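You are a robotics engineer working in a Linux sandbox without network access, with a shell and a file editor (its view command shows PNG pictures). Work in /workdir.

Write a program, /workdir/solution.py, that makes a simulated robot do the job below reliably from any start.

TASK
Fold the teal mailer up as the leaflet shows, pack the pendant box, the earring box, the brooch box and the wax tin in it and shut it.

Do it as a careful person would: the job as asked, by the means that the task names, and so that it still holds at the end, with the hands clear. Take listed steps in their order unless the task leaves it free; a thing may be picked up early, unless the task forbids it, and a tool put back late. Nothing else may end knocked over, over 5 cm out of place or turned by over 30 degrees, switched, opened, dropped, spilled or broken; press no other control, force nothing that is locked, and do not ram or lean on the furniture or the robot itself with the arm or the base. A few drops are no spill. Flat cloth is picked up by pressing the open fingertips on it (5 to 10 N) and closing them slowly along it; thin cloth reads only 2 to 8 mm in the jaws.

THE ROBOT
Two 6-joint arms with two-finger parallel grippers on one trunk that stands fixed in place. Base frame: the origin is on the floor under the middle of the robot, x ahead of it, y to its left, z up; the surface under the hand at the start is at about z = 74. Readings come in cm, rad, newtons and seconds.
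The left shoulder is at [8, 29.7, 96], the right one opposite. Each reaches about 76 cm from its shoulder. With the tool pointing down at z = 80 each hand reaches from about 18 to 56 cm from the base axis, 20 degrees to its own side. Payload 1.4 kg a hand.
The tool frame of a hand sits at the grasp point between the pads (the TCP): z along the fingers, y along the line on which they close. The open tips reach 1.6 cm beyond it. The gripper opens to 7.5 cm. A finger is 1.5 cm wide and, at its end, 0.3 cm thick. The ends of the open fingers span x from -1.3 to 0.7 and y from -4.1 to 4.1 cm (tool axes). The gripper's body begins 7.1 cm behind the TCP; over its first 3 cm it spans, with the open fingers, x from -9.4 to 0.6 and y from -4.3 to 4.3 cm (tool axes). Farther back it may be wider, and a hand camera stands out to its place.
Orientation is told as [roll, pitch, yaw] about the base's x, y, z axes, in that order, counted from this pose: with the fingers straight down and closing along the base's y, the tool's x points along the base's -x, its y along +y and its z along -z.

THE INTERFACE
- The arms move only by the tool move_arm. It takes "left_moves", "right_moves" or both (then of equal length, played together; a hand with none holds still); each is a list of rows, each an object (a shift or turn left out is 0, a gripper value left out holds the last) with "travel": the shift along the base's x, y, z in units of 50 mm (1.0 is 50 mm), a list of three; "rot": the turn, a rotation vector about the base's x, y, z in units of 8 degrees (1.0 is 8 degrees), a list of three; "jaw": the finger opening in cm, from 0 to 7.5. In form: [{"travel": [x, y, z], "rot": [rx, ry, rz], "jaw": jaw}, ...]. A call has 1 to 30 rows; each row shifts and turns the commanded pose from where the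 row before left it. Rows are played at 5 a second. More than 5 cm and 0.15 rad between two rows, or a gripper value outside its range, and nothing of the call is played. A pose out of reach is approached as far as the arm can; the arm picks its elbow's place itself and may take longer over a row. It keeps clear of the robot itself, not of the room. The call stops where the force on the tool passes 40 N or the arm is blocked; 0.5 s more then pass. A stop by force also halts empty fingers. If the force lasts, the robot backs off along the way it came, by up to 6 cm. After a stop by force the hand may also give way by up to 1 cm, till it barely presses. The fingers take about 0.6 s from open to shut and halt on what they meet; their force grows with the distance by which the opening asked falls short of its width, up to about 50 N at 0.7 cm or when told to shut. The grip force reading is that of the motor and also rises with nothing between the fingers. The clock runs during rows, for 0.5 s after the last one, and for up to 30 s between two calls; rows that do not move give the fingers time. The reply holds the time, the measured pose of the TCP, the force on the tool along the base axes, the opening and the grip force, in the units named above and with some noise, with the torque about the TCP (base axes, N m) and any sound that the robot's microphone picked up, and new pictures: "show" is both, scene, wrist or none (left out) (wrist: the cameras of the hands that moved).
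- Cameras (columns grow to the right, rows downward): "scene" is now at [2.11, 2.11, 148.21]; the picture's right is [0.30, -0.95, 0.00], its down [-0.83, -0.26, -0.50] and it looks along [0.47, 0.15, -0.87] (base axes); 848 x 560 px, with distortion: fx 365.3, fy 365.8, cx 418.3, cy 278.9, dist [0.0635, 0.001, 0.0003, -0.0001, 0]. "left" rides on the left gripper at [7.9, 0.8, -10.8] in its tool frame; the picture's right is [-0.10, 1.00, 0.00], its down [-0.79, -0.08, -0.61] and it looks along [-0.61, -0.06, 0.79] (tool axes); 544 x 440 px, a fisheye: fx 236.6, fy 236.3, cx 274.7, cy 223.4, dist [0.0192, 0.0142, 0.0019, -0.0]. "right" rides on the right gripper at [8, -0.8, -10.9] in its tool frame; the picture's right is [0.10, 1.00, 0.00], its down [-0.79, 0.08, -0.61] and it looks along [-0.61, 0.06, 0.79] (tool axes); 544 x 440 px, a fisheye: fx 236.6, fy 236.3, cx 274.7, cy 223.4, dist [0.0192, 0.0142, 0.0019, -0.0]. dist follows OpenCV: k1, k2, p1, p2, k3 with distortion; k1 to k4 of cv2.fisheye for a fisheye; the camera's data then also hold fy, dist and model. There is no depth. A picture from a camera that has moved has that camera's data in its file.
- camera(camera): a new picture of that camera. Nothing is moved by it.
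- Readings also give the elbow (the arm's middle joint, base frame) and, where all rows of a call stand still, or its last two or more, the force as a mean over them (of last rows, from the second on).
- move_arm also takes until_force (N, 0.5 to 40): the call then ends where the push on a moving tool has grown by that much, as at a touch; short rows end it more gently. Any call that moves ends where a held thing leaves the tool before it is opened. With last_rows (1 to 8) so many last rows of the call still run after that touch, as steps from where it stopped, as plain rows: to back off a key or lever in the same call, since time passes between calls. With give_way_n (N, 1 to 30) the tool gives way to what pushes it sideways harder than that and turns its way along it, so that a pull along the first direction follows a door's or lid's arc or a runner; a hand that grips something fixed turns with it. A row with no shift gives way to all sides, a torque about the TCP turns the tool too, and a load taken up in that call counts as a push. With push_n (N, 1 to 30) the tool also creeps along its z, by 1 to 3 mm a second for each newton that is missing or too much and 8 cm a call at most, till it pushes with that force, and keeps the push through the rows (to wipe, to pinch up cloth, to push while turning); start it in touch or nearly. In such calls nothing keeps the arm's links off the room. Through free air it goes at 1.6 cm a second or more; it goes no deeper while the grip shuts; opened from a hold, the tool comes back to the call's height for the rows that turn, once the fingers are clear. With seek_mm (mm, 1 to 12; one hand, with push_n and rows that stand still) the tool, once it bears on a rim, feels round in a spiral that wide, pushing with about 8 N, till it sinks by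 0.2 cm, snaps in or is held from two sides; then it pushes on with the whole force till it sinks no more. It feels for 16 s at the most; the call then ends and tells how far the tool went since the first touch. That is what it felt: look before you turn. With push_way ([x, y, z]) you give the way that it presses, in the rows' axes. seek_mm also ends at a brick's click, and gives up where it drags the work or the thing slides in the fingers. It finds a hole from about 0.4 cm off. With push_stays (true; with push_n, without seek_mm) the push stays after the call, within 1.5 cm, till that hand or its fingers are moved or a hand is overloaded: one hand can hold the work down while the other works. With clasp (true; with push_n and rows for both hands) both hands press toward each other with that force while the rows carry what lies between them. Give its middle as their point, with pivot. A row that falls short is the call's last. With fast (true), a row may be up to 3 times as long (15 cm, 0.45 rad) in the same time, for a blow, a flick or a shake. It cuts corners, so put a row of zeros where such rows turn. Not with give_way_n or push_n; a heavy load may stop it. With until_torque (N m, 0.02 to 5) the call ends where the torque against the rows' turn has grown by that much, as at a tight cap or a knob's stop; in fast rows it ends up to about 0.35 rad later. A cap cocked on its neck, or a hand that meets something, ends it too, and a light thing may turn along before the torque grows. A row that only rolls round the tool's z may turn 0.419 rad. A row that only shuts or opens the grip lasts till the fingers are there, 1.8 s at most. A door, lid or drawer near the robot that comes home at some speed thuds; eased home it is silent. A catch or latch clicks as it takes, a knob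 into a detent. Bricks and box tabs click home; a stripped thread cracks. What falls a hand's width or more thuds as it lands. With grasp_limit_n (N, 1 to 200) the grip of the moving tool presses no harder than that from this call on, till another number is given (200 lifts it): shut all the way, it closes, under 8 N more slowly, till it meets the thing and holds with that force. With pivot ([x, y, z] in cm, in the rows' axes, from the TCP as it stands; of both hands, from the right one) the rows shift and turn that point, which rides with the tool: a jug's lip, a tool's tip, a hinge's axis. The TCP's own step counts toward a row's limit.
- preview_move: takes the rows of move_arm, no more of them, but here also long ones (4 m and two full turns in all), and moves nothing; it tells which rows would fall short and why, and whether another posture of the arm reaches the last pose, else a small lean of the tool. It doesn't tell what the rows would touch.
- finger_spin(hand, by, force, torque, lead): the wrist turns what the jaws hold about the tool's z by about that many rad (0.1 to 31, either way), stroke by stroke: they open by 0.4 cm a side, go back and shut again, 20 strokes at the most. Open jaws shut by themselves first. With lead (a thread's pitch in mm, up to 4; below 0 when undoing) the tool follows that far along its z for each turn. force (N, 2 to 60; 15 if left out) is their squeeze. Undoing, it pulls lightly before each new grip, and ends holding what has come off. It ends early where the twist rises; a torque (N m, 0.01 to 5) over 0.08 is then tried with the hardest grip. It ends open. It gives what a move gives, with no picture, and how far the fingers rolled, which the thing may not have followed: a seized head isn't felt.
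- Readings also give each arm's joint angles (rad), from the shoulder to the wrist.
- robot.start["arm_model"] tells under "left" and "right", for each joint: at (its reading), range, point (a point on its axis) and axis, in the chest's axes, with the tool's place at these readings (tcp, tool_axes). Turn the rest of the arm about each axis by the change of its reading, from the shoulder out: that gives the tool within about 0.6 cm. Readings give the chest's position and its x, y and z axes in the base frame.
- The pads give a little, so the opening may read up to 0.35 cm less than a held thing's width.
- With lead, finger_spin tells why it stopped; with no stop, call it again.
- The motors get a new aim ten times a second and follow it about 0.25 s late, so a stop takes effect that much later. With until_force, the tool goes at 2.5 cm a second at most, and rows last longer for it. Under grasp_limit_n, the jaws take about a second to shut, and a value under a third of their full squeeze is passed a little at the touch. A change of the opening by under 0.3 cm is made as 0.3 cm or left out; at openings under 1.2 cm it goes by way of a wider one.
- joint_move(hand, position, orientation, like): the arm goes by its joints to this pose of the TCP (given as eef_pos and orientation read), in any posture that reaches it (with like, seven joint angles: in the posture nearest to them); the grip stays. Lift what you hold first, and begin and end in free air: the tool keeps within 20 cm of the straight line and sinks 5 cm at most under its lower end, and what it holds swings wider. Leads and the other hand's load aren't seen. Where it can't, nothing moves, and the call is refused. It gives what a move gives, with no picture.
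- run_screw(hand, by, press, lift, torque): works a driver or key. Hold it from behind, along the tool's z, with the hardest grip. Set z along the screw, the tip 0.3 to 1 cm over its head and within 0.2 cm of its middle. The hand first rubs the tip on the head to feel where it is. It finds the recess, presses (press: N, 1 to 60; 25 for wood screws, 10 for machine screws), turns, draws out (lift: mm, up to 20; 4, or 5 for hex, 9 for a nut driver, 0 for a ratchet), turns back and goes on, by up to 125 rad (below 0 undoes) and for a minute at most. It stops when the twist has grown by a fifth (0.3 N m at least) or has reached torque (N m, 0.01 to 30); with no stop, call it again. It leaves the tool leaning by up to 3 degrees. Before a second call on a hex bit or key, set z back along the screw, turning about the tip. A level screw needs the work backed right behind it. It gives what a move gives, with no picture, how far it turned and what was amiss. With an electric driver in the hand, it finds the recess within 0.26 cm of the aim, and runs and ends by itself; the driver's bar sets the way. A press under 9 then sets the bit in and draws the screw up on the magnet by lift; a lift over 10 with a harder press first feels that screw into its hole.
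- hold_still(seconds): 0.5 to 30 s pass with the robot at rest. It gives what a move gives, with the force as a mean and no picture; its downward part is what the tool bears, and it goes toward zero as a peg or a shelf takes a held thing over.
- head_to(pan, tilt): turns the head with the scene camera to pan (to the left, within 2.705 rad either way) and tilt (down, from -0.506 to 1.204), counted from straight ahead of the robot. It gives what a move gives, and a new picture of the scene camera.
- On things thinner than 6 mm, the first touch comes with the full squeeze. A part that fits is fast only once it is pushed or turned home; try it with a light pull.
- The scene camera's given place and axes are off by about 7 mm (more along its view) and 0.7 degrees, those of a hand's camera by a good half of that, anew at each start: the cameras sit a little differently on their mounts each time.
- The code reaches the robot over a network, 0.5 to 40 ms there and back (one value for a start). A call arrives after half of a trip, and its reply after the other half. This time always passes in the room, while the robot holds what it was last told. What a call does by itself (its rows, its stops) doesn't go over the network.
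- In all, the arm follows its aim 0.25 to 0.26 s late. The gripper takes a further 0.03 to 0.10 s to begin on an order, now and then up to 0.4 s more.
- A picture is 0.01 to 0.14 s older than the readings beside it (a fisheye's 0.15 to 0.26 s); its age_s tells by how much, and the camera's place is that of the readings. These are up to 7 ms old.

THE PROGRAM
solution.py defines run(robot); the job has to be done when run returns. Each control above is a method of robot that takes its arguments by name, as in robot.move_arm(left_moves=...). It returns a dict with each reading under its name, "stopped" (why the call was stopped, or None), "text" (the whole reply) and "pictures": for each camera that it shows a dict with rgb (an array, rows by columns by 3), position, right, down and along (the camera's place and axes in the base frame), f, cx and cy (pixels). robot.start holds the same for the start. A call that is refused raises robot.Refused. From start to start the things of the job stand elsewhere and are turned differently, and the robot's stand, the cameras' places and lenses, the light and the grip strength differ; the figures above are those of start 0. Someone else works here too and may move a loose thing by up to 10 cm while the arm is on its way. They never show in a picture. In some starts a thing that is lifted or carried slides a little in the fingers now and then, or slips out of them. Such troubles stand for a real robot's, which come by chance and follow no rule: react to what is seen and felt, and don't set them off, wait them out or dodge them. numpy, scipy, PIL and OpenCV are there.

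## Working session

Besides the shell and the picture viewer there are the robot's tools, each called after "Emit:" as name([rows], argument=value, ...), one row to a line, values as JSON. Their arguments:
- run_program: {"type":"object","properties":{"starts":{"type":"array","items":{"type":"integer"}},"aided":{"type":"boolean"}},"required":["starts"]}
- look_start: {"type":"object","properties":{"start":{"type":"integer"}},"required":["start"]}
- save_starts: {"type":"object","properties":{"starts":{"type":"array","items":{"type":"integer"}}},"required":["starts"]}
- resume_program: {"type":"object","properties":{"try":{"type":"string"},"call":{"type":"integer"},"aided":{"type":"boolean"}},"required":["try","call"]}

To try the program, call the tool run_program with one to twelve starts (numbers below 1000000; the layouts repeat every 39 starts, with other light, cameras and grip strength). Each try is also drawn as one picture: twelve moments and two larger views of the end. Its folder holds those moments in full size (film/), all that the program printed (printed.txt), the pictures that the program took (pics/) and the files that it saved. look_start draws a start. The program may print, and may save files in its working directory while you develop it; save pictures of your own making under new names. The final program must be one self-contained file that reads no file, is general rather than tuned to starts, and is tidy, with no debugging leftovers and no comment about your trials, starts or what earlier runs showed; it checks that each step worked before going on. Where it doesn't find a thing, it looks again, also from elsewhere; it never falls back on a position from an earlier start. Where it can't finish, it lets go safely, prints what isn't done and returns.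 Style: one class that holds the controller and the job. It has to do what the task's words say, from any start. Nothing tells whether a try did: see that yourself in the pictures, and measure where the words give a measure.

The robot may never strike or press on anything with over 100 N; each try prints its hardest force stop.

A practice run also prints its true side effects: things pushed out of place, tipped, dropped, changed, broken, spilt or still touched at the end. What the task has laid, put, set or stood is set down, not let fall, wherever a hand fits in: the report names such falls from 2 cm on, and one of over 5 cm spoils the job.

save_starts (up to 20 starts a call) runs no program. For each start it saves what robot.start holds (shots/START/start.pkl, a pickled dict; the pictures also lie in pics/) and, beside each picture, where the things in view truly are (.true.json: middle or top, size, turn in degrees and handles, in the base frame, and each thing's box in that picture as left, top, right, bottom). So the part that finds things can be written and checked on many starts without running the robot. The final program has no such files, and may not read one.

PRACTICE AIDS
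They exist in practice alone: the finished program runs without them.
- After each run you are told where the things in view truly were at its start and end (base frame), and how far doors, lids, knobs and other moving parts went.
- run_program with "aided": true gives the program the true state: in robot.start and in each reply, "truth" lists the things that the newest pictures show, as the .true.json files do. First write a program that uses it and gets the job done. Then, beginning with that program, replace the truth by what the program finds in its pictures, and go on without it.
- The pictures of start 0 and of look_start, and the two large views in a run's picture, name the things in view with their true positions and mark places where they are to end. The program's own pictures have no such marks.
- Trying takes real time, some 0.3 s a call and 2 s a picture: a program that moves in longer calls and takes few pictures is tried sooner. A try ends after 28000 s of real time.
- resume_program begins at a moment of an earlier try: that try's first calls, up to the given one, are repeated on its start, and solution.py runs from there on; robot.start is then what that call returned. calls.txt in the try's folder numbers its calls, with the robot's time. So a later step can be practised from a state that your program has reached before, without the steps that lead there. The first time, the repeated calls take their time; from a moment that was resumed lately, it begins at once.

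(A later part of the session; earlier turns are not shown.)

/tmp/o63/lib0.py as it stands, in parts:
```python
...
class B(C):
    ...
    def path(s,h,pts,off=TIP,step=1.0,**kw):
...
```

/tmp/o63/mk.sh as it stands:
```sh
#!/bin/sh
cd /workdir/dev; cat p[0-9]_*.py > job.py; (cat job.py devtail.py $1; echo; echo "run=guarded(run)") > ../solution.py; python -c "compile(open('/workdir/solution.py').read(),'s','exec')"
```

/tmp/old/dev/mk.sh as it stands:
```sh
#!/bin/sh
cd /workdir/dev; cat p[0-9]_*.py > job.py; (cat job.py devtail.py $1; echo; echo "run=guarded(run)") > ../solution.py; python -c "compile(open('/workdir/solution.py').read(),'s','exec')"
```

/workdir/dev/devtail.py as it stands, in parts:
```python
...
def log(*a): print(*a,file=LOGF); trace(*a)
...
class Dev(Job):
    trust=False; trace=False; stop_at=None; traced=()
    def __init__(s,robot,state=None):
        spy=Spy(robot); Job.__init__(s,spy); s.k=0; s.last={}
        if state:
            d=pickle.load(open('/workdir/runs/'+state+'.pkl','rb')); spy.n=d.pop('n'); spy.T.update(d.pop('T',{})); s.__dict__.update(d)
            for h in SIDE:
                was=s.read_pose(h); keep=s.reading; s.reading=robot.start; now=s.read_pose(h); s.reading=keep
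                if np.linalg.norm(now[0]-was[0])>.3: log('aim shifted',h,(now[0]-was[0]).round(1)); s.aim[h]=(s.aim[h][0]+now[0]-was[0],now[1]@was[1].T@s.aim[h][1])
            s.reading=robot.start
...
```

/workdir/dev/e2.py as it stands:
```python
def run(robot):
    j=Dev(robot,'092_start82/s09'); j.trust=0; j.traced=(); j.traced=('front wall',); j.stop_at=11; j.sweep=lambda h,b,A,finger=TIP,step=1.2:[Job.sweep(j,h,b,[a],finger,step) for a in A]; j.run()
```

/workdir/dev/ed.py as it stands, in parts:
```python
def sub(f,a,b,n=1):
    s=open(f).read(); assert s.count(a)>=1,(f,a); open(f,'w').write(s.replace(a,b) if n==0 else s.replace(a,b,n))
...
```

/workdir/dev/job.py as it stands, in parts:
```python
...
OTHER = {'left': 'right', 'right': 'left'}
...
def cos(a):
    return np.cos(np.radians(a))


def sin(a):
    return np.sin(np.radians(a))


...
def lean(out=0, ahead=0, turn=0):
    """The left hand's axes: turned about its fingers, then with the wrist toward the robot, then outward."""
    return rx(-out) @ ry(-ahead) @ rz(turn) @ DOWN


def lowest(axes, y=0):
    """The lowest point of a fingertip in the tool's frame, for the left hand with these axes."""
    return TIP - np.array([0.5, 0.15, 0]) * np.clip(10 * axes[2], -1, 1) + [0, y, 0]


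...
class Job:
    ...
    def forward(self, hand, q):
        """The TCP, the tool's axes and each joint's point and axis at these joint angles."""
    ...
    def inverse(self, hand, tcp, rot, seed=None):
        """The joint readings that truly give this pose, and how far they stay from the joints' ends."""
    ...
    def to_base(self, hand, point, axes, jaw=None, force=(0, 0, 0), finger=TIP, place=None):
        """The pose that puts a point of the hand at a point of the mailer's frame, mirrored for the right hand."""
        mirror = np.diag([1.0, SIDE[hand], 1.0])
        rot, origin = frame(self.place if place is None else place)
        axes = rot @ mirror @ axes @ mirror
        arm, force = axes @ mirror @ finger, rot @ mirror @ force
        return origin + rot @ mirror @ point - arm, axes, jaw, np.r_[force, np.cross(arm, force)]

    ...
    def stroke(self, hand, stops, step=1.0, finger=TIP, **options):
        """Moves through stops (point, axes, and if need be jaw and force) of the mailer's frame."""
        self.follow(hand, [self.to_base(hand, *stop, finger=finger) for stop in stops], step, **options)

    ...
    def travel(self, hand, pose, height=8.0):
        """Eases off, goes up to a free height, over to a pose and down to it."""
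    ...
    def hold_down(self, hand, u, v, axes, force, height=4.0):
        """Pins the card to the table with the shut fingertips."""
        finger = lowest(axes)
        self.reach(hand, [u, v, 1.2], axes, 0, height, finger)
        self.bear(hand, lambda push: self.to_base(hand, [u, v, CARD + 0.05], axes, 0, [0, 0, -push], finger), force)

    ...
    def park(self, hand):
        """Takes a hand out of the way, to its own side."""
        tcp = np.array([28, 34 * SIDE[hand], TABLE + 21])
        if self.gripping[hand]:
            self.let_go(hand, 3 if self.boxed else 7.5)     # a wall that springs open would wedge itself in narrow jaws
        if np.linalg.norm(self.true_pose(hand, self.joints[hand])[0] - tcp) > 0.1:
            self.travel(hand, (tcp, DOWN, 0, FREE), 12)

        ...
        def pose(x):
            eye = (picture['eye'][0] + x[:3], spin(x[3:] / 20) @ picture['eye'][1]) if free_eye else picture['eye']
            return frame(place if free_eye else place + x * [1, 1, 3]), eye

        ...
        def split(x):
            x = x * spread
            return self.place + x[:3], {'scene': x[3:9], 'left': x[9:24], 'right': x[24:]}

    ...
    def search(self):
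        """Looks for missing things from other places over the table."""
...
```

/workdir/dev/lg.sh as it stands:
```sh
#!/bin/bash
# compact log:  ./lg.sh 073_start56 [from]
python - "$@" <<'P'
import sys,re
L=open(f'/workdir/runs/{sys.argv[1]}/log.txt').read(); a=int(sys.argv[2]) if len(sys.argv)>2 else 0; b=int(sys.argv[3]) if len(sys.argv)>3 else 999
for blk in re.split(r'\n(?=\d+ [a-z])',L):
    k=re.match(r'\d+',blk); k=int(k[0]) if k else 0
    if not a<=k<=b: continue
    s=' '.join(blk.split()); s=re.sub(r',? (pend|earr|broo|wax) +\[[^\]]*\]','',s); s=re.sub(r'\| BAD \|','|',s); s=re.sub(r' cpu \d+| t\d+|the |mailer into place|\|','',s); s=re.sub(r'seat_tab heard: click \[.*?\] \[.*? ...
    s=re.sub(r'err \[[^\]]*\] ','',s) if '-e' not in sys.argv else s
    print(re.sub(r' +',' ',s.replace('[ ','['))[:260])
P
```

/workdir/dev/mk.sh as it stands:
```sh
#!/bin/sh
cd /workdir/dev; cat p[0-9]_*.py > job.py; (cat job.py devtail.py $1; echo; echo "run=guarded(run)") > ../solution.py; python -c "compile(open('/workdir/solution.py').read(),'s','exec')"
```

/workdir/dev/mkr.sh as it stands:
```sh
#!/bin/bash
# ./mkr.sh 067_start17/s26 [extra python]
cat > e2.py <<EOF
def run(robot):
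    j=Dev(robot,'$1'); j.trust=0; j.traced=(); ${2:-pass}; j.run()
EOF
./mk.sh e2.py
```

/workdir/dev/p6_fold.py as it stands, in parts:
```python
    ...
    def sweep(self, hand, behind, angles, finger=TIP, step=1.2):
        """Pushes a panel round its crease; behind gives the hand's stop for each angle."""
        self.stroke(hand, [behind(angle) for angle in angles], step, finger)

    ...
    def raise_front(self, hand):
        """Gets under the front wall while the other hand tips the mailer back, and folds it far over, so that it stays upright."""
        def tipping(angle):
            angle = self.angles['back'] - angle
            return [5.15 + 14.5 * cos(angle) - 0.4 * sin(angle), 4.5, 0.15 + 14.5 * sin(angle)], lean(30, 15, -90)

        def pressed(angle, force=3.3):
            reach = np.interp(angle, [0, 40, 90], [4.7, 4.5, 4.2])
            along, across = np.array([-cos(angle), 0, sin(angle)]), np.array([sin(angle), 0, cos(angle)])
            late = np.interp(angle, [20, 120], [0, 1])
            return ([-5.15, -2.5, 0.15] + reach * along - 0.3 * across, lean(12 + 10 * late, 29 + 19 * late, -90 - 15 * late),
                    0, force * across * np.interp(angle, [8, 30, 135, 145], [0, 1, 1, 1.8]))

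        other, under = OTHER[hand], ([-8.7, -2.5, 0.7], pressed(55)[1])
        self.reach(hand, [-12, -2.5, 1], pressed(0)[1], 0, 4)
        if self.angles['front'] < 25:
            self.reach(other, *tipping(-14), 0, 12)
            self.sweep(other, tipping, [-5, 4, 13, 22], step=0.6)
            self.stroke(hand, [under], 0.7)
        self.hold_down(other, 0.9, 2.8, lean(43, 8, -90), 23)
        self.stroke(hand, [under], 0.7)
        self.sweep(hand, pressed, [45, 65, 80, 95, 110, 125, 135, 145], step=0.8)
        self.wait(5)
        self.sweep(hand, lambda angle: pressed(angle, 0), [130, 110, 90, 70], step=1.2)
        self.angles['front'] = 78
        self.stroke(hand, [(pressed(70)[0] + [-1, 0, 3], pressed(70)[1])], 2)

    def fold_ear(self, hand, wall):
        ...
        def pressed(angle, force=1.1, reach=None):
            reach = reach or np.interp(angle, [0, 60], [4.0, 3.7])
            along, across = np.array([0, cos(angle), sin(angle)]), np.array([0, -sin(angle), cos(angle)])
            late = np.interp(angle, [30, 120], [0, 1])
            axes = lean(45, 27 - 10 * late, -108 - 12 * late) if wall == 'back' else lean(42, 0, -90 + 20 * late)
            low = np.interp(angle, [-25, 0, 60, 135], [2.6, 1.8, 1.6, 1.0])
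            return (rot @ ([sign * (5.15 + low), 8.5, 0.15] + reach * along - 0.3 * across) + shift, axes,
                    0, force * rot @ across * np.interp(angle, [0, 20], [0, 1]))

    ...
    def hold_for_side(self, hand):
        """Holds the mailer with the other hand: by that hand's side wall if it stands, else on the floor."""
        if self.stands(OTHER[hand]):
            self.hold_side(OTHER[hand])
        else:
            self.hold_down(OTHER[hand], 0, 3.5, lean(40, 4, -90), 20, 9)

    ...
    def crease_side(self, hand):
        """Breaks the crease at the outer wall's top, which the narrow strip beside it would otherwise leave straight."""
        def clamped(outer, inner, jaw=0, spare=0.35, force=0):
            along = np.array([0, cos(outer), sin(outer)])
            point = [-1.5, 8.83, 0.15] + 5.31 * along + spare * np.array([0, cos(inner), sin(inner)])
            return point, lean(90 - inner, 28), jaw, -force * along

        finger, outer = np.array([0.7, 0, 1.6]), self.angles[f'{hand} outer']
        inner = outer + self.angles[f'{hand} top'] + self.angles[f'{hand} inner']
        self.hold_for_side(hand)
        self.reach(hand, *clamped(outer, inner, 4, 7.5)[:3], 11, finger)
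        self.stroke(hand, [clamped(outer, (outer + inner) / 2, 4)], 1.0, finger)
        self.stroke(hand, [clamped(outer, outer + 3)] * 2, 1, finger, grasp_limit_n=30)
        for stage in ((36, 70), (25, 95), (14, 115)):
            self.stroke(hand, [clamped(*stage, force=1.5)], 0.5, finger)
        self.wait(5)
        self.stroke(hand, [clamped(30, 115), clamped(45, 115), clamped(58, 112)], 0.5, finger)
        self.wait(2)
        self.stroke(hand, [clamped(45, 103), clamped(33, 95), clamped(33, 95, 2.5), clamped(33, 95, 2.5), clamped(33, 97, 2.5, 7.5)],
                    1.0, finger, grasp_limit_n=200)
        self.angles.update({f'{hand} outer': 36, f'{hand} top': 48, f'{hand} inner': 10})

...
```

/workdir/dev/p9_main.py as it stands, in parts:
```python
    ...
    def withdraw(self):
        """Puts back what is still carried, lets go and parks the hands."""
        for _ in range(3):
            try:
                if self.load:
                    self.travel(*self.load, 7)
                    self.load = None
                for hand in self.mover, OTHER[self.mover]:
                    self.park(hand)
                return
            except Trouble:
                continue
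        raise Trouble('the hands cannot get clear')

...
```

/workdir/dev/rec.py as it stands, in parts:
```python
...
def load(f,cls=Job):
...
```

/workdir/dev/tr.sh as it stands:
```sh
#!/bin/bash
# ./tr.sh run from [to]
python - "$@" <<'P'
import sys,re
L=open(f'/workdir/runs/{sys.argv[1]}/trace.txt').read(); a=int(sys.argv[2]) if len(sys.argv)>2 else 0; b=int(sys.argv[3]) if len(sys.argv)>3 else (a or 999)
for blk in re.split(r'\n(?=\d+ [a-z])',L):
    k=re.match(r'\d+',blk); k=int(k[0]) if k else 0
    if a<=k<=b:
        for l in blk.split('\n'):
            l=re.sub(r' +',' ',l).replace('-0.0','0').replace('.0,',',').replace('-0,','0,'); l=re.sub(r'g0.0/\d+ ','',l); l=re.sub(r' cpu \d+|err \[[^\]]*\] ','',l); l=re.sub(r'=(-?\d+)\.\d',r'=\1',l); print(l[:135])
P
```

```bash
cd /workdir/dev; ls ../runs | tail -12; for r in 094 084; do :; done; grep -n "other arm" -r ../runs/092_start94/log.txt ../runs/092_start84/log.txt | cut -c1-260 | head -20; ./lg.sh 092_start94 | tail -8; ./lg.sh 092_start84 | tail -10
```

```text
087_start78
088_start78
089_start78
090_start74
091_start74
092_start107
092_start112
092_start115
092_start82
092_start84
092_start94
093_start82
../runs/092_start94/log.txt:21:  [163] travel left hand out of reach, approached as far as the arm can: row 2 (row 2: the arm would meet the other arm; short by 2.1 cm and 0.0 rad) [0.5, 0.4, -0.2] [3.0, 1.4, 14.7]
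../runs/092_start94/log.txt:22:  [164] travel left hand out of reach, approached as far as the arm can: row 1 (row 1: the arm would meet the other arm; short by 1.9 cm and 0.0 rad) [-0.3, 0.8, -0.8] [2.9, 1.0, 14.8]
../runs/092_start94/log.txt:23:  [165] travel left hand out of reach, approached as far as the arm can: row 1 (row 1: the arm would meet the other arm; short by 2.1 cm and 0.0 rad) [1.2, 0.3, -0.5] [2.9, 1.5, 14.5]
../runs/092_start94/log.txt:24:  [166] travel left hand out of reach, approached as far as the arm can: row 1 (row 1: the arm would meet the other arm; short by 2.0 cm and 0.0 rad) [0.7, 1.4, 0.0] [2.4, 0.1, 14.4]
../runs/092_start94/log.txt:25:  [167] travel left hand out of reach, approached as far as the arm can: row 1 (row 1: the arm would meet the other arm; short by 2.1 cm and 0.0 rad) [0.2, 0.6, -0.2] [3.0, 1.3, 14.3]
../runs/092_start94/log.txt:26:  [168] travel left hand out of reach, approached as far as the arm can: row 1 (row 1: the arm would meet the other arm; short by 2.0 cm and 0.0 rad) [0.7, -0.2, -0.5] [2.8, 1.1, 13.6]
../runs/092_start84/log.txt:29:  [189] travel left hand out of reach, approached as far as the arm can: row 4 (row 4: the arm would meet the other arm; short by 1.5 cm and 0.0 rad) [0.8, -0.4, 0.0] [0.9, 1.0, 1.7]
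../runs/092_start84/log.txt:30:  [190] travel left hand out of reach, approached as far as the arm can: row 1 (row 1: the arm would meet the other arm; short by 1.9 cm and 0.0 rad) [-0.1, -0.8, -0.8] [0.7, 0.8, 1.6]
../runs/092_start84/log.txt:31:  [191] travel left hand out of reach, approached as far as the arm can: row 1 (row 1: the arm would meet the other arm; short by 2.0 cm and 0.0 rad) [-0.3, 0.5, -1.2] [0.7, 0.3, 1.2]
../runs/092_start84/log.txt:32:  [192] travel left hand out of reach, approached as far as the arm can: row 1 (row 1: the arm would meet the other arm; short by 1.9 cm and 0.0 rad) [0.2, 0.0, -1.0] [0.7, 0.3, 1.5]
../runs/092_start84/log.txt:33:  [193] travel left hand out of reach, approached as far as the arm can: row 1 (row 1: the arm would meet the other arm; short by 2.0 cm and 0.0 rad) [0.7, 0.1, -0.5] [1.2, -0.4, 1.9]
../runs/092_start84/log.txt:34:  [194] travel left hand out of reach, approached as far as the arm can: row 1 (row 1: the arm would meet the other arm; short by 2.1 cm and 0.0 rad) [-0.3, -0.4, -0.9] [0.7, 1.2, 1.5]
2 lay things ready #1 wrist pendant box was [49.4 11.7 149.7] got [49.2 11.8 149. ] true [48.7 11.7 -30.1] [85] P[37.8 -15.4 -12.8] fit 0.009
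3 push [93] P[38.6 -7.1 -1.6] fit 0.011
4 push #1 [100] P[39.5 -0.7 -3.8] fit 0.012
5 prise up a wing [114] P[39.6 -0.8 -3.8] Rwing=12? fit 0.011
6 lift lid [128] P[39.5 -0.8 -4. ] back=40? Rwing=16 fit 0.016
7 raise back wall [143] P[39.1 -0.6 -2.3] back=78? fit 0.015
8 push #2 [150] P[41.4 -0.3 -0.2] fit 0.015
9 raise front wall [163] travel left hand out of reach, approached as far as arm can: row 2 (row 2: arm would meet other arm; short by 2.1 cm and 0.0 rad) [0.5, 0.4, -0.2] [3.0, 1.4, 14.7] [164] travel left hand out of reach, approached as far as arm can: row 
2 lay things ready #1 wrist wax tin was [29.2 30.7 -3.1] got [29.1 30.7 57.9] true [29.4 30.7 -32.6] [85] P[34.6 6.7 -13.2] fit 0.008
3 lay things ready #2 wrist earring box was [32.3 -18.9 41.7] got [32. -19.1 43.7] true [32.1 -18.9 42.4] [100] P[34.6 6.7 -13.2] fit 0.008
4 lay things ready #3 wrist brooch box was [52.5 -24.1 138.2] got [52.1 -24.6 140.2] true [52.1 -24.2 -40.6] [115] P[34.6 6.7 -13.2] fit 0.008
5 push [122] P[38.7 0.9 -12.7] fit 0.009
6 push #1 [129] P[40.4 0.1 -3.3] fit 0.010
7 prise up a wing [143] P[40.5 0.2 -3.1] Rwing=14? fit 0.011
8 lift lid [157] P[40.5 0.1 -3.2] back=42? Rwing=18? fit 0.018
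9 raise back wall [172] P[40.5 0.1 -3.3] back=80? lid=4? fit 0.014
10 push #2 [179] P[41.8 0.1 -1. ] fit 0.015
11 raise front wall [188] sweep stopped in row 15 (right hand): force on tool passed its limit at 40 N (readings are from after stop); commanded pose is now m [-0.4, -1.5, 2.0] [0.5, -1.0, 3.3] TROUBLE a move was cut short (stopped in row 15 (right hand): forc
```

```bash
cd /workdir/runs/092_start84; ls . film pics | head -80; grep -n "188\]" log.txt | cut -c1-400; sed -n 183,190p calls.txt | cut -c1-300
```

```text
.:
calls.txt
film
film.png
log.txt
pick01.pkl
pick02.pkl
pick03.pkl
pick04.pkl
pics
printed.txt
rec00.pkl
rec01.pkl
rec02.pkl
rec03.pkl
rec04.pkl
rec05.pkl
rec06.pkl
rec07.pkl
rec08.pkl
rec09.pkl
rec10.pkl
s00.pkl
s01.pkl
s02.pkl
s03.pkl
s04.pkl
s05.pkl
s06.pkl
s07.pkl
s08.pkl
s09.pkl
s10.pkl
solution.py

film:
00_0s.png
01_13s.png
02_39s.png
03_65s.png
04_90s.png
05_111s.png
06_135s.png
07_166s.png
08_200s.png
09_258s.png
10_312s.png
11_362s.png

pics:
000_left.json
000_left.png
000_right.json
000_right.png
000_scene.json
000_scene.png
001_scene.json
001_scene.png
005_scene.json
005_scene.png
008_left.json
008_left.png
012_left.json
012_left.png
015_left.json
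015_left.png
019_left.json
019_left.png
022_left.json
022_left.png
026_left.json
026_left.png
029_left.json
029_left.png
035_right.json
035_right.png
038_right.json
038_right.png
042_right.json
042_right.png
27:  [188] sweep stopped in row 15 (right hand): the force on the tool passed its limit at 40 N (the readings are from after the stop); the commanded pose is now the m [-0.4, -1.5, 2.0] [0.5, -1.0, 3.3]
183 347.4 s move_arm
184 349.6 s move_arm
185 351.5 s move_arm
186 352.6 s move_arm
187 353.4 s move_arm
188 357.1 s move_arm
189 358.5 s move_arm
190 359.2 s move_arm
```

View /workdir/runs/092_start84/film.png

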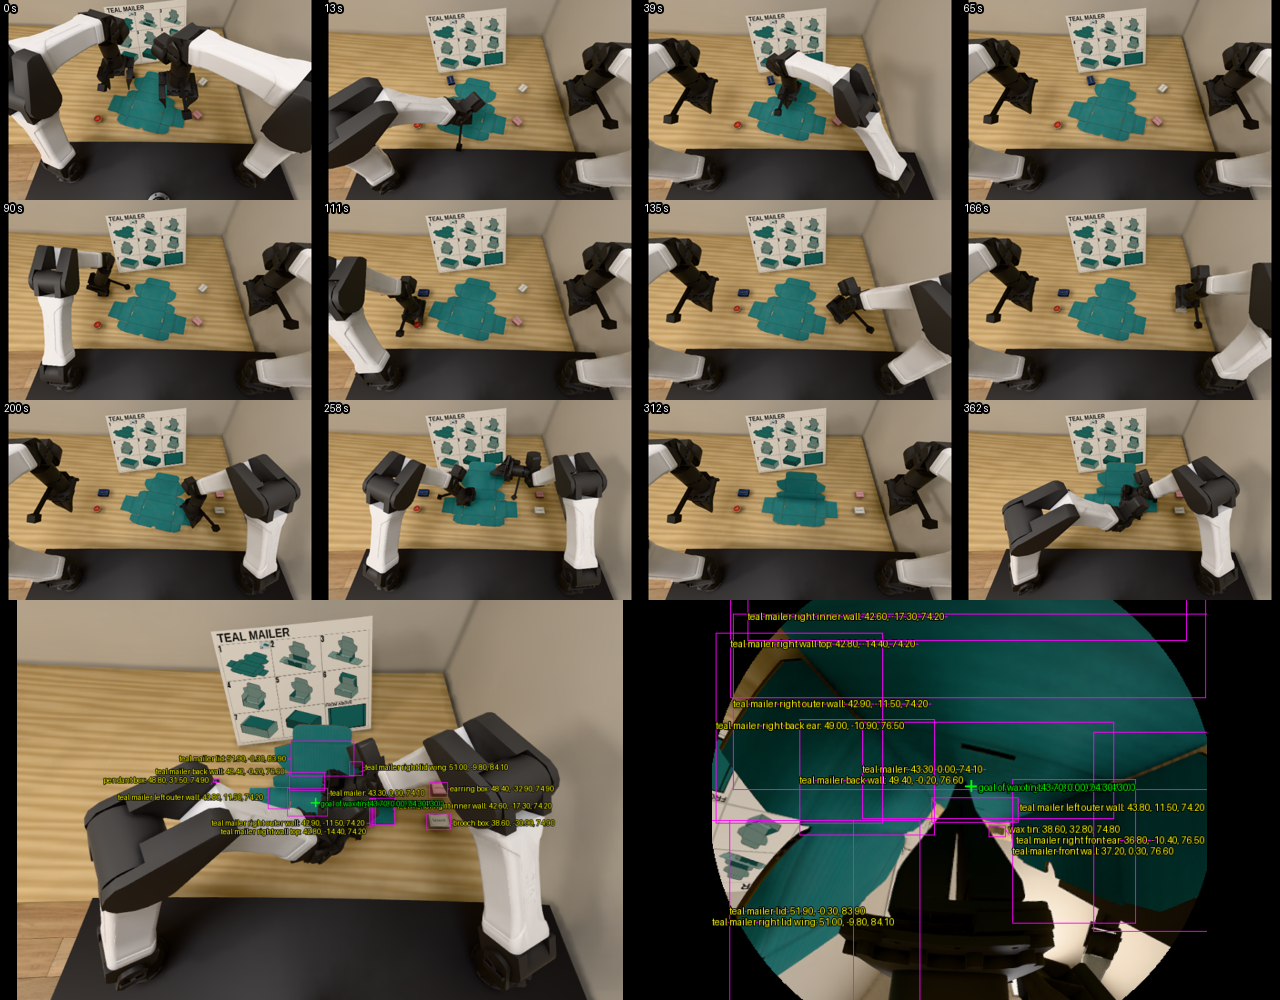

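```bash
cd /workdir/dev; cat > /tmp/cl.py <<'E'
from job import *
import pickle
class J(Job):
    def __init__(s): s.__dict__.update(pickle.load(open('/workdir/runs/092_start84/s10.pkl','rb')))
j=J(); j.place=np.array([42.,0,0])
def cloud(pose):
    P=[]
    for d in np.arange(0,8.8,.7):
        w=.3+.25*d
        for x in np.arange(-min(1.3+1.0*d,9.4),.7,.7):
            for y in (-w,w): P.append((x,y,1.6-d))
    for z in np.arange(-7.1,-10.2,-.75):
        for x in np.arange(-9.4,.7,.7):
            for y in np.arange(-4.3,4.4,.86): P.append((x,y,z))
    for z in np.arange(-10,-24,-1.):
        for a in range(0,360,20): P.append((-4.4+4.5*cos(a),4.5*sin(a),z))
    return np.array(P)@pose[1].T+pose[0]
def arm(h,pose):
    q,sp=j.inverse(h,*pose[:2]); pts=j.forward(h,q)[2]; return q,sp,pts
def test(v,o0,o1,a1,t1,pin,up=0):
    axes=lean(*pin[2:]); P=j.to_base('right',[pin[0],pin[1],.35],axes,finger=lowest(axes)); out=[]
    qr,sr,pr=arm('right',P)
    for angle in (45,80,110,145):
        reach = np.interp(angle, [0, 40, 90], [4.7, 4.5, 4.2])
        along, across = np.array([-cos(angle), 0, sin(angle)]), np.array([sin(angle), 0, cos(angle)])
        late = np.interp(angle, [20, 120], [0, 1])
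        Q=j.to_base('left',[-5.15, v, 0.15+up] + reach * along - 0.3 * across, lean(o0 + (o1-o0) * late, 29 + (a1-29) * late, -90 +t1 * late))
        a,b=cloud(P),cloud(Q); d,i=cKDTree(a).query(b); k=d.argmin(); q,sp,pl=arm('left',Q)
        out.append(f'{angle}: {d.min():.1f} at{((b[k]-Q[0])@Q[1]).round(0)} sp{sp:.2f} cam z{(Q[0]+Q[1]@[8,0,-11])[2]-74:.1f}')
    print(v,o0,o1,a1,t1,pin,f'sr {sr:.2f} el {qr[2]:.2f}',' | '.join(out))
np.set_printoptions(suppress=True)
test(-2.5,12,22,48,-15,(.9,2.8,43,8,-90))
test(2.5,12,22,48,-15,(.9,2.8,43,8,-90))
test(-2.5,12,36,48,-15,(.9,2.8,43,8,-90))
test(-2.5,12,36,48,-25,(1.3,2.8,43,2,-90))
test(2.5,12,36,48,-15,(1.3,-1,43,4,-90))
test(2.5,12,30,48,-15,(1.3,0,43,4,-90))
E
PYTHONPATH=.:$PYTHONPATH python /tmp/cl.py
```

```text
-2.5 12 22 48 -15 (0.9, 2.8, 43, 8, -90) sr 0.99 el 1.96 45: 4.7 at[-9.  4. -7.] sp1.01 cam z11.6 | 80: 3.2 at[-3.  1. -0.] sp0.96 cam z11.8 | 110: 1.7 at[-4.  1. -1.] sp0.93 cam z10.9 | 145: 0.7 at[-5.  1. -3.] sp0.96 cam z9.2
2.5 12 22 48 -15 (0.9, 2.8, 43, 8, -90) sr 0.99 el 1.96 45: 5.4 at[-8.  4. -7.] sp0.80 cam z11.6 | 80: 4.6 at[-5.  1. -3.] sp0.75 cam z11.8 | 110: 3.4 at[-6.  2. -3.] sp0.73 cam z10.9 | 145: 2.2 at[-6.  4. -7.] sp0.76 cam z9.2
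-2.5 12 36 48 -15 (0.9, 2.8, 43, 8, -90) sr 0.99 el 1.96 45: 4.8 at[-9.  4. -7.] sp0.95 cam z10.9 | 80: 3.2 at[-3.  1. -0.] sp0.84 cam z10.2 | 110: 1.8 at[-4.  1. -1.] sp0.78 cam z8.4 | 145: 0.8 at[-5.  1. -3.] sp0.75 cam z6.4
-2.5 12 36 48 -25 (1.3, 2.8, 43, 2, -90) sr 0.91 el 1.82 45: 6.6 at[-4.  1. -1.] sp0.95 cam z11.1 | 80: 4.8 at[-3.  1. -1.] sp0.83 cam z10.7 | 110: 3.4 at[-3.  1. -0.] sp0.77 cam z9.3 | 145: 2.2 at[0. 0. 2.] sp0.73 cam z7.5
2.5 12 36 48 -15 (1.3, -1, 43, 4, -90) sr 0.97 el 1.78 45: 6.3 at[-9.  4. -7.] sp0.75 cam z10.9 | 80: 4.5 at[-4.  1. -1.] sp0.64 cam z10.2 | 110: 3.1 at[-4.  1. -1.] sp0.59 cam z8.4 | 145: 2.1 at[-5.  1. -3.] sp0.61 cam z6.4
2.5 12 30 48 -15 (1.3, 0, 43, 4, -90) sr 0.96 el 1.80 45: 6.3 at[-9.  4. -7.] sp0.77 cam z11.2 | 80: 4.8 at[-4.  1. -1.] sp0.69 cam z10.9 | 110: 3.4 at[-5.  1. -2.] sp0.65 cam z9.5 | 145: 2.4 at[-6.  2. -3.] sp0.68 cam z7.6
```

```bash
cd /workdir/dev; for r in $(ls ../runs | grep -E '^(07[3-9]|08|09)'); do python - $r <<'P'
import sys,re,os
f=f'/workdir/runs/{sys.argv[1]}/log.txt'
if os.path.exists(f):
    L=open(f).read(); o=[]
    for blk in re.split(r'\n(?=\d+ [a-z])',L):
        m=re.match(r'\d+ fold the (\w+) (\w+) ear in',blk)
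        if m:
            k=m[1][0].upper()+m[2]+'E'; v=re.search(k+r'=(\d+\??)',blk); o.append(f"{k[:2]}{v[1] if v else '-'}"+'!'*('TROUBLE' in blk))
        if 'raise the front' in blk[:30]:
            v=re.search(r' front=(\d+\??)',blk); o.append(f"F{v[1] if v else '-'}"+'!'*('TROUBLE' in blk))
        if 'raise the back' in blk[:30]:
            v=re.search(r' back=(\d+\??)',blk); o.append(f"B{v[1] if v else '-'}"+'!'*('TROUBLE' in blk))
    if o: print(sys.argv[1],*o)
P
done; mkdir -p /tmp/old; tar xzf ../bak/dev_084.tgz -C /tmp/old; grep -n -A22 "def fold_ear" /tmp/old/dev/p6_fold.py; ./tr.sh 093_start82 0 999 | tail -42
```

```text
073_start43 B78? F78? Lb76? Lf78 Rb80? Rf80
073_start49 B78? F79? Lb78? Lf78 Rb78? Rf77
073_start56 B78? F81? Lb78? Lf80 Rb78? Rf80
076_start47 B79? F82? Lb80 Lf78 Rb78? Rf80
076_start73 B78? F80? Lb78 Lf77 Rb81? Rf82
076_start88 B81? F81? Lb76? Lf78 Rb79 Rf77
076_start95 B78? F81? Lb80? Lf10! Lf81 Rb76 Rf79
085_start100 B78? F37 F79? Lb79? Lf76 Rb80? Rf80
085_start74 B78? F80? Lb80? Lf80 Rb79? Rf79 B90
085_start78 B82? F29 F67?! Lb77 Lf-! Lf81 Rb79? Rf76
085_start91 B78? F22 F72? Lb77? Lf78 Rb80? Rf80 Rb82? Rf80 Rf-! Rf82 Rb82?
086_start78 F6 Lb78? Lf78 Rb80? Rf78
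087_start78 F6
088_start78 Lb77
092_start107 B79? F81? Lb78? Lf81 Rb80? Rf80
092_start112 B79? F79? Lb78 Lf79 Rb78? Rf84 Lb47? Lb72? Lb72? Rb79 Lb56? Lb101 B70? Lf79
092_start82 B78? F16! F55 F79? Lb81 Lf80 Rb63? Rb67? Rb71? Rf82
092_start84 B80? F-!
092_start94 B78? F-
093_start82 F80? Lb78?
87:    def fold_ear(self, hand, wall):
88-        """Folds an ear far in, so that it stays inside the side wall. A low push spares the wall's own crease."""
89-        ear, sign = f'{hand} {wall} ear', 1 if wall == 'back' else -1
90-        rot, shift = fold(self.angles)[wall]
91-
92-        def pressed(angle, force=1.1, reach=None):
93-            reach = reach or np.interp(angle, [0, 60], [4.0, 3.7])
94-            along, across = np.array([0, cos(angle), sin(angle)]), np.array([0, -sin(angle), cos(angle)])
95-            late = np.interp(angle, [30, 120], [0, 1])
96-            axes = lean(45, 27 - 10 * late, -108 - 12 * late) if wall == 'back' else lean(42, 0, -90 + 20 * late)
97-            low = np.interp(angle, [60, 135], [1.6, 1.0])
98-            return (rot @ ([sign * (5.15 + low), 8.5, 0.15] + reach * along - 0.3 * across) + shift, axes,
99-                    0, force * rot @ across * np.interp(angle, [0, 20], [0, 1]))
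100-
101-        self.hold_down(OTHER[hand], -0.3, 3, lean(42, 4, -90), 20, 9)
102-        self.reach(hand, *pressed(-15, 0, 7.5)[:3], 7)
103-        self.sweep(hand, pressed, [-25, 0, 20, 40, 60, 80, 100, 120, 134], step=0.8)
104-        self.wait(5)
105-        self.sweep(hand, lambda angle: pressed(angle, 0), [120, 100, 65])
106-        self.angles[ear] = 80
107-        self.stroke(hand, [(pressed(65)[0] + [0, 4, 2], pressed(65)[1])], 2)
108-
109-    def hold_ears(self, hand):
 180 <lambd r 8.7,4.5,14.2 e0,0,0.1 F-2,-1,-0 back=73
 182 <lambd r 10.7,4.4,13.4 e-0.1,-0.1,0.1 F-2,0,-0 back=70
 184 <lambd r 12.9,4.5,12.3 e0,0,0.1 F-4,-1,-0 41.5 -0.1 0.0
 186 raise_ l -8.9,-2.6,0.6 e-0.2,-0.1,-0.1 F0,1,0 
 188 travel r 1,2.3,1.7 e0,-0.2,0.1 F0,-1,0 back=69
 190 bear r 1.6,2.2,0.8 e0.6,-0.2,0.1 F3,1,10 front=7
 192 bear r 1.1,2.7,0.1 e0,0.3,-0.6 F2,2,16 front=14
 194 raise_ l -9.4,-2.5,0.1 e-0.7,0,-0.6 F-2,-1,-2 o 1.1,2.7,0.1 F2,1,17 
 196 <lambd l -8.7,-2.5,2.8 e-0.2,0,-0.3 F-3,1,-4 o 1.1,2.8,0.1 F1,1,17 front=38
 198 <lambd l -7.5,-2.4,3.7 e-0.3,0.1,-0.3 F-5,-1,1 o 1,2.8,0.0 F3,2,13 front=55
 200 <lambd l -6.5,-2.4,4.0 e-0.3,0.1,-0.3 F-4,0,0 o 1.1,2.8,0.0 F3,1,15 front=68
 202 <lambd l -5.2,-2.4,4.1 e-0.2,0.1,-0.3 F-4,0,1 o 1.1,2.8,0.0 F2,2,16 front=86
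 204 <lambd l -4.1,-2.5,3.9 e-0.1,0,-0.3 F-4,3,2 o 1.1,2.8,0.0 F3,2,15 front=104
 206 <lambd l -3.2,-2.4,3.4 e-0.2,0.1,-0.3 F-4,-1,3 o 1.1,2.8,0.0 F2,2,15 front=119
 208 <lambd l -2.6,-2.4,3.0 e-0.2,0.1,-0.3 F-5,1,3 o 1.1,2.8,0.0 F2,2,15 front=130
 210 <lambd l -2.1,-2.3,2.5 e-0.3,0.2,-0.3 F-12,1,9 o 1.1,2.8,0.0 F3,2,14 front=139 LfrontE=-6 RfrontE=-6
 213 <lambd l -2.8,-2.5,3.3 e-0.2,0,-0.3 F0,0,-1 o 1.1,2.8,0.0 F2,0,17 front=126 LfrontE=-0 RfrontE=-0
 215 <lambd l -4.1,-2.6,4.0 e-0.1,-0.1,-0.2 F0,-2,-2 o 1.1,2.8,0.0 F2,0,15 front=106
 217 <lambd l -5.5,-2.4,4.2 e-0.1,0.1,-0.1 F1,0,-1 o 1.1,2.8,0.0 F2,1,16 front=87
 219 <lambd l -6.9,-2.5,4.0 e0,0,-0.1 F0,-2,-0 o 1.1,2.8,0.0 F3,1,17 front=81
 221 raise_ l -8,-2.6,6.8 e-0.1,-0.1,-0.3 F1,0,-1 o 1.1,2.8,0.0 F2,1,16 
 [227] t372 P[40.6 0.1 0.8] | front=80? back=67? lid=3? | fit 0.014
11 fold the left back ear in
 228 travel r -0.2,2.5,1.6 e0,-0.1,0.1 F0,0,1 41.1 -0.3 0.0
 229 bear r -0.5,2.9,0.5 e-0.3,0.2,-0.2 F0,1,8 
 230 bear r -0.9,3,0.2 e-0.6,0.4,-0.5 F-1,-2,21 
 231 travel l 8,15.6,1.5 e-0.1,-0.1,0.1 F0,1,1 o -0.9,3,0.2 F-1,-3,22 
 232 <lambd l 8.4,13.5,1.3 e0.4,1.5,-0.5 F0,8,3 o -0.9,3,0.2 F-1,-2,22 
 233 <lambd l 7.2,13.6,1.9 e1.1,1.1,0.2 F3,4,1 o -0.9,3,0.2 F0,-3,22 
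 234 <lambd l 5.8,13.3,2.3 e1,1,0.1 F1,7,4 o -0.9,3,0.2 F-1,-3,22 
 235 <lambd l 4.7,12.6,2.6 e1,1,0.1 F-2,8,4 o -0.8,3,0.2 F-1,-4,22 
 236 <lambd l 3,10.6,2.7 e0.1,0,-0.1 F0,0,0 o -0.8,3,0.2 F-1,-4,23 
 237 <lambd l 2.4,9.3,2.7 e0,-0.1,-0.1 F1,1,-1 o -0.8,3,0.2 F0,-4,22 
 238 <lambd l 2.3,7.9,2.7 e0,-0.3,0 F-1,2,2 o -0.8,3,0.2 F-1,-4,22 
 239 <lambd l 2.6,6.7,2.5 e0.1,-0.2,0.0 F-3,1,1 o -0.8,3,0.2 F-2,-3,22 
 240 <lambd l 3,6,2.4 e0.1,-0.2,0.2 F-2,1,1 o -0.8,3,0.2 F-1,-2,22 
 242 <lambd l 2.4,6.9,2.3 e0,0,-0.2 F0,0,-1 o -0.8,3,0.2 F-1,-4,21 
 243 <lambd l 2.2,8.1,2.5 e-0.1,-0.1,-0.2 F0,0,-1 o -0.8,3,0.2 F-1,-3,22 
 244 <lambd l 2.7,10.3,2.7 e-0.1,-0.1,-0.1 F1,-2,-1 o -0.8,3,0.2 F-1,-2,22 
 245 fold_e l 2.7,14.3,4.7 e0,-0.1,-0.1 F1,0,-2 o -0.8,3,0.2 F0,-4,22 
 [251] t420 P[40.6 0.1 0.5] | back=73? LbackE=78? | fit 0.016
```

```bash
cd /workdir/dev; cat ed.py; python - <<'E'
from ed import *
f='p6_fold.py'
sub(f,"lean(12 + 10 * late, 29 + 19 * late, -90 - 15 * late)","lean(12 + 18 * late, 29 + 19 * late, -90 - 25 * late)")
sub(f,"self.hold_down(other, 0.9, 2.8, lean(43, 8, -90), 23)","self.hold_down(other, 1.5, 2.8, lean(43, 3, -90), 23)")
sub(f,"self.stroke(hand, [(pressed(70)[0] + [-1, 0, 3], pressed(70)[1])], 2)","self.stroke(hand, [(pressed(70)[0] + away, pressed(70)[1]) for away in ([-1.2, 1, 1], [-2, 9, 3])], 2)")
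sub(f,"low = np.interp(angle, [-25, 0, 60, 135], [2.6, 1.8, 1.6, 1.0])","low = np.interp(angle, [-25, 0, 60, 135], [1.6, 1.6, 1.6, 1.0] if wall == 'back' else [2.6, 1.8, 1.6, 1.0])")
sub(f,"""        self.hold_down(OTHER[hand], -0.3, 3, lean(42, 4, -90), 20, 9)
        self.reach(hand, *pressed(-15, 0, 7.5)[:3], 7)
        self.sweep(hand, pressed, [-25, 0, 20, 40, 60, 80, 100, 120, 134], step=0.8)""","""        self.hold_for_side(hand)
        self.reach(hand, *pressed(-15, 0, 7.5)[:3], 7)
        self.sweep(hand, pressed, [-25, 0, 20, 40, 60, 80, 100, 120, 137 + 7 * min(self.round, 2)], step=0.8)""")
sub(f,"self.hold_down(OTHER[hand], 0, 3.5, lean(40, 4, -90), 20, 9)","self.hold_down(OTHER[hand], -0.2, 3.2, lean(41, 4, -90), 20, 9)")
sub(f,"def clamped(outer, inner, jaw=0, spare=0.35, force=0):","def clamped(outer, inner, jaw=0, spare=self.spare, force=0):")
f='p9_main.py'
sub(f,"""        for _ in range(3):
            try:
                if self.load:
                    self.travel(*self.load, 7)
                    self.load = None
                for hand in self.mover, OTHER[self.mover]:
                    self.park(hand)
                return
            except Trouble:
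                continue
""","""        hands = [self.mover, OTHER[self.mover]]
        for _ in range(4):
            try:
                if self.load:
                    self.travel(*self.load, 7)
                    self.load = None
                for hand in hands:
                    self.park(hand)
                return
            except Trouble:
                hands.reverse()
""")
E
sed -i "s/^    trust=False; trace=False;/    spare=0.0; trust=False; trace=False;/" devtail.py
./lg.sh 092_start112 28 33; ./mkr.sh 092_start112/s30 "j.traced=('crease',); j.stop_at=31; j.spare=-0.3"
```

```text
def sub(f,a,b,n=1):
    s=open(f).read(); assert s.count(a)>=1,(f,a); open(f,'w').write(s.replace(a,b) if n==0 else s.replace(a,b,n))
def redef(f,name,new):
    "replace a method (or module function) by new text"
    import re
    s=open(f).read(); m=re.search(r'^( *)(@staticmethod\n *)?def '+name+r'\(',s,re.M); ind=m.group(1)
    e=re.search(r'^'+ind+r'(def |@|# ----)|^(def|class) |^[A-Z_]+(, [A-Z_]+)* = ',s[m.end():],re.M); end=m.end()+e.start() if e else len(s)
    tail=s[m.start():end]; gap=tail[len(tail.rstrip('\n')):]
    open(f,'w').write(s[:m.start()]+(new.strip('\n')+gap if new else '')+s[end:])
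28 fold right back ear in [346] P[42. 0.1 0.8] RbackE=78? fit 0.015
29 fold right front ear in [360] P[42. 0.1 0.8] RfrontE=84 fit 0.015
30 lift left wall [376] P[41.7 -0.2 0.1] Louter=48 BAD Linner 8/1 fit 0.016
31 crease left wall [395] P[41.6 -0.2 0.1] Louter=38 Ltop=40 Linner=13 fit 0.016
32 roll left wall in [439] P[42.1 -0.1 -0.2] front=80? back=80? RbackE=71? Louter=52 Linner=70 BAD Ltop 20/41, Linner 92/70 fit 0.014
33 roll left wall in #1 [449] roll_side stopped in row 13 (left hand): force on tool passed its limit at 45 N (readings are from after stop); commanded pose is now me [-2.7, 2.1, 8.3] [0.6, 0.4, 4.4] TROUBLE a move was cut short (stopped in row 13 (left hand):
```

Emit:
resume_program(try="092_start112", call=376, aided=true)

```text
start 112: the program ran to its end; ended at 903 s after 30 calls; force stops 0; side effects: none; picture: runs/094_start112/film.png
truly, at the start (base frame, cm): teal mailer middle [51.0, -19.0, 74.1], turned 46.0 degrees; pendant box middle [58.0, 4.2, 74.9], turned -121.0 degrees; teal mailer inside top [50.7, -18.7, 74.3], turned 46.0 degrees; earring box middle [69.3, -38.7, 74.9], turned 33.0 degrees; brooch box middle [73.9, -16.8, 74.9], turned 121.0 degrees; wax tin middle [45.9, 11.7, 74.8], turned 162.0 degrees; teal mailer left back ear middle [38.0, -21.4, 74.1], turned to 0.0 degrees (shut 90.0, open 0.0); teal mailer left lid wing middle [33.2, -15.1, 74.1], turned to 0.0 degrees (shut 90.0, open 0.0); teal mailer left wall top middle [40.9, -29.4, 74.1], turned to -0.0 degrees (shut 90.0, open 0.0); teal mailer left inner wall middle [38.9, -31.5, 74.1], turned to 0.0 degrees (shut 90.0, open 0.0); teal mailer left outer wall middle [43.0, -27.2, 74.1], turned to -0.0 degrees (shut 90.0,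 open 0.0); teal mailer back wall middle [45.4, -13.5, 74.1], turned to -0.0 degrees (shut 90.0, open 0.0); teal mailer lid middle [39.9, -8.2, 74.1], turned to -0.0 degrees (shut 90.0, open 0.0); teal mailer left front ear middle [49.1, -32.0, 74.1], turned to -0.0 degrees (shut 90.0, open 0.0); teal mailer tuck flap middle [34.6, -3.2, 74.1], turned to -0.0 degrees (shut 90.0, open 0.0); teal mailer front wall middle [56.6, -24.4, 74.1], turned to 0.0 degrees (shut 90.0, open 0.0)
truly, at the end (base frame, cm): teal mailer middle [41.4, -0.1, 74.1], turned -90.0 degrees; pendant box middle [48.6, 30.9, 74.9], turned -75.0 degrees; teal mailer inside top [41.8, -0.1, 74.3], turned -90.0 degrees; earring box middle [52.2, -38.4, 74.9], turned 44.0 degrees; brooch box middle [38.2, -40.4, 74.9], turned 54.0 degrees; wax tin middle [38.0, 31.0, 74.8], turned -167.0 degrees; teal mailer left inner wall middle [41.4, 12.7, 80.6], turned to 1.5 degrees (shut 90.0, open 0.0); teal mailer right inner wall middle [41.5, -17.5, 74.3], turned to 0.5 degrees (shut 90.0, open 0.0); teal mailer left wall top middle [41.4, 12.9, 77.7], turned to 53.7 degrees (shut 90.0, open 0.0); teal mailer right wall top middle [41.5, -14.6, 74.2], turned to 0.7 degrees (shut 90.0, open 0.0); teal mailer right front ear middle [37.8, -8.9, 77.2], turned to 83.5 degrees (shut 90.0, open 0.0); teal mailer left front ear middle [37.7, 8.8, 77.1], turned to 79.0 degrees (shut 90.0, open 0.0); teal mailer left outer wall middle [41.4, 10.8, 75.8], turned to 37.7 degrees (shut 90.0, open 0.0); teal mailer right outer wall middle [41.5, -11.6, 74.2], turned to 0.9 degrees (shut 90.0, open 0.0); teal mailer left lid wing middle [49.1, 9.4, 84.2], turned to 16.3 degrees (shut 90.0, open 0.0); teal mailer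 right lid wing middle [49.7, -9.7, 84.1], turned to 0.1 degrees (shut 90.0, open 0.0)
truly, parts that move: teal mailer left back ear turns from 90 (shut) to 0 (open) degrees: 0 at the start, -1.1 to 134 on the way, 77.7 at the end; teal mailer left lid wing turns from 90 (shut) to 0 (open) degrees: 0 at the start, 0 to 37.4 on the way, 16.3 at the end; teal mailer left wall top turns from 90 (shut) to 0 (open) degrees: -0 at the start, -0 to 94.2 on the way, 53.7 at the end; teal mailer left inner wall turns from 90 (shut) to 0 (open) degrees: 0 at the start, 0 to 6.9 on the way, 1.5 at the end; teal mailer left outer wall turns from 90 (shut) to 0 (open) degrees: -0 at the start, -0 to 89.1 on the way, 37.7 at the end; teal mailer back wall turns from 90 (shut) to 0 (open) degrees: -0 at the start, -0.1 to 80.4 on the way, 73.3 at the end; teal mailer lid turns from 90 (shut) to 0 (open) degrees: -0 at the start, -1 to 14.5 on the way, -0.8 at the end; teal mailer left front ear turns from 90 (shut) to 0 (open) degrees: -0 at the start, -3 to 136.3 on the way, 79 at the end
Not done: roll the left wall in, and all that follows it (stop here).
```

```bash
cd /workdir/dev; ./tr.sh 094_start112; ./mkr.sh 092_start112/s30 "j.traced=('crease',); j.stop_at=31; j.spare=-0.9"
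```

```text
31 crease the left wall
 378 travel r -0.3,2.8,1.6 e-0.2,0,0.1 F-1,0,2 front=74 back=73 LfrontE=79 RfrontE=83 LbackE=77 RbackE=77 41.4 -0.2 0.0
 380 bear r -0.7,2.9,0.5 e-0.5,0.1,-0.2 F1,-1,9 
 382 bear r -0.9,3.1,0.2 e-0.8,0.3,-0.5 F-1,-1,20 
 384 travel l -1.1,17.3,10.2 e-0.1,0,0.3 g4.0/0 F0,0,1 o -0.9,3.1,0.2 F0,0,19 Louter=47
 386 crease l -1.2,12.5,4.1 e-0.1,-0.1,0.2 g4.0/0 F1,0,0 o -0.9,3.1,0.2 F1,-2,18 
 388 crease l -1.2,12.5,4.0 e-0.1,-0.1,0.2 g1.5/0 F0,0,-1 o -0.9,3.1,0.2 F1,-2,19 
 390 crease l -1.1,12.7,3.6 e-0.1,-0.4,0.4 g0.2/30 F-1,2,5 o -0.9,3.1,0.2 F1,-3,20 Louter=43 Ltop=21 Linner=4
 392 crease l -1.1,13.3,2.7 e-0.1,-0.3,0.4 g0.2/29 F-2,3,3 o -0.9,3.1,0.2 F0,-2,20 Louter=29 Ltop=59
 394 crease l -1.1,13.7,1.6 e-0.1,-0.3,0.3 g0.2/29 F-2,2,2 o -0.9,3,0.2 F0,-2,19 Louter=16 Ltop=93
 397 crease l -1.1,11.5,4.6 e0,-0.1,0.1 g0.2/30 F-1,1,-2 o -0.9,3,0.2 F0,-2,20 Louter=56 Ltop=53 Linner=1
 400 crease l -1.2,12.2,10.8 e-0.1,-0.2,0.1 g2.5/0 F-2,2,-1 o -0.9,3,0.2 F0,-2,20 Lwing=16
 [406] t903 P[41.7 -0.2 0. ] | Louter=38 Ltop=54 | BAD Ltop 47/54, Linner 10/2 | fit 0.017
```

Emit:
resume_program(try="092_start112", call=376, aided=true)

```text
start 112: the program ran to its end; ended at 903 s after 30 calls; force stops 0; side effects: none; picture: runs/095_start112/film.png
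truly, at the start (base frame, cm): teal mailer middle [51.0, -19.0, 74.1], turned 46.0 degrees; pendant box middle [58.0, 4.2, 74.9], turned -121.0 degrees; teal mailer inside top [50.7, -18.7, 74.3], turned 46.0 degrees; earring box middle [69.3, -38.7, 74.9], turned 33.0 degrees; brooch box middle [73.9, -16.8, 74.9], turned 121.0 degrees; wax tin middle [45.9, 11.7, 74.8], turned 162.0 degrees; teal mailer left back ear middle [38.0, -21.4, 74.1], turned to 0.0 degrees (shut 90.0, open 0.0); teal mailer left lid wing middle [33.2, -15.1, 74.1], turned to 0.0 degrees (shut 90.0, open 0.0); teal mailer left wall top middle [40.9, -29.4, 74.1], turned to -0.0 degrees (shut 90.0, open 0.0); teal mailer left inner wall middle [38.9, -31.5, 74.1], turned to 0.0 degrees (shut 90.0, open 0.0); teal mailer left outer wall middle [43.0, -27.2, 74.1], turned to -0.0 degrees (shut 90.0, open 0.0); teal mailer back wall middle [45.4, -13.5, 74.1], turned to -0.0 degrees (shut 90.0, open 0.0); teal mailer lid middle [39.9, -8.2, 74.1], turned to -0.0 degrees (shut 90.0, open 0.0); teal mailer left front ear middle [49.1, -32.0, 74.1], turned to -0.0 degrees (shut 90.0, open 0.0); teal mailer tuck flap middle [34.6, -3.2, 74.1], turned to -0.0 degrees (shut 90.0, open 0.0); teal mailer front wall middle [56.6, -24.4, 74.1], turned to 0.0 degrees (shut 90.0, open 0.0)
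truly, at the end (base frame, cm): teal mailer middle [41.5, -0.1, 74.1], turned -90.0 degrees; pendant box middle [48.6, 30.9, 74.9], turned -75.0 degrees; teal mailer inside top [41.9, -0.1, 74.3], turned -90.0 degrees; earring box middle [52.2, -38.4, 74.9], turned 44.0 degrees; brooch box middle [38.2, -40.4, 74.9], turned 54.0 degrees; wax tin middle [38.0, 31.0, 74.8], turned -167.0 degrees; teal mailer left inner wall middle [41.4, 13.3, 80.1], turned to 1.5 degrees (shut 90.0, open 0.0); teal mailer right inner wall middle [41.5, -17.5, 74.4], turned to 0.5 degrees (shut 90.0, open 0.0); teal mailer left wall top middle [41.4, 13.3, 77.2], turned to 57.2 degrees (shut 90.0, open 0.0); teal mailer right wall top middle [41.5, -14.6, 74.2], turned to 0.7 degrees (shut 90.0, open 0.0); teal mailer right front ear middle [37.8, -8.9, 77.2], turned to 83.5 degrees (shut 90.0, open 0.0); teal mailer left front ear middle [37.7, 8.8, 77.1], turned to 79.0 degrees (shut 90.0, open 0.0); teal mailer left outer wall middle [41.4, 11.0, 75.5], turned to 30.3 degrees (shut 90.0, open 0.0); teal mailer right outer wall middle [41.5, -11.6, 74.2], turned to 0.9 degrees (shut 90.0, open 0.0); teal mailer left lid wing middle [49.1, 9.4, 84.2], turned to 16.3 degrees (shut 90.0, open 0.0); teal mailer right lid wing middle [49.7, -9.7, 84.1], turned to 0.1 degrees (shut 90.0, open 0.0)
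truly, parts that move: teal mailer left back ear turns from 90 (shut) to 0 (open) degrees: 0 at the start, 0 to 77.7 on the way, 77.7 at the end; teal mailer left lid wing turns from 90 (shut) to 0 (open) degrees: 0 at the start, 0 to 16.3 on the way, 16.3 at the end; teal mailer left wall top turns from 90 (shut) to 0 (open) degrees: -0 at the start, -0 to 99.5 on the way, 57.2 at the end; teal mailer left inner wall turns from 90 (shut) to 0 (open) degrees: 0 at the start, -2.3 to 4.3 on the way, 1.5 at the end; teal mailer left outer wall turns from 90 (shut) to 0 (open) degrees: -0 at the start, -0 to 53.7 on the way, 30.3 at the end; teal mailer back wall turns from 90 (shut) to 0 (open) degrees: -0 at the start, -0 to 73.3 on the way, 73.3 at the end; teal mailer lid turns from 90 (shut) to 0 (open) degrees: -0 at the start, -0.9 to -0 on the way, -0.8 at the end; teal mailer left front ear turns from 90 (shut) to 0 (open) degrees: -0 at the start, -0 to 79.1 on the way, 79 at the end
Not done: roll the left wall in, and all that follows it (stop here).
```

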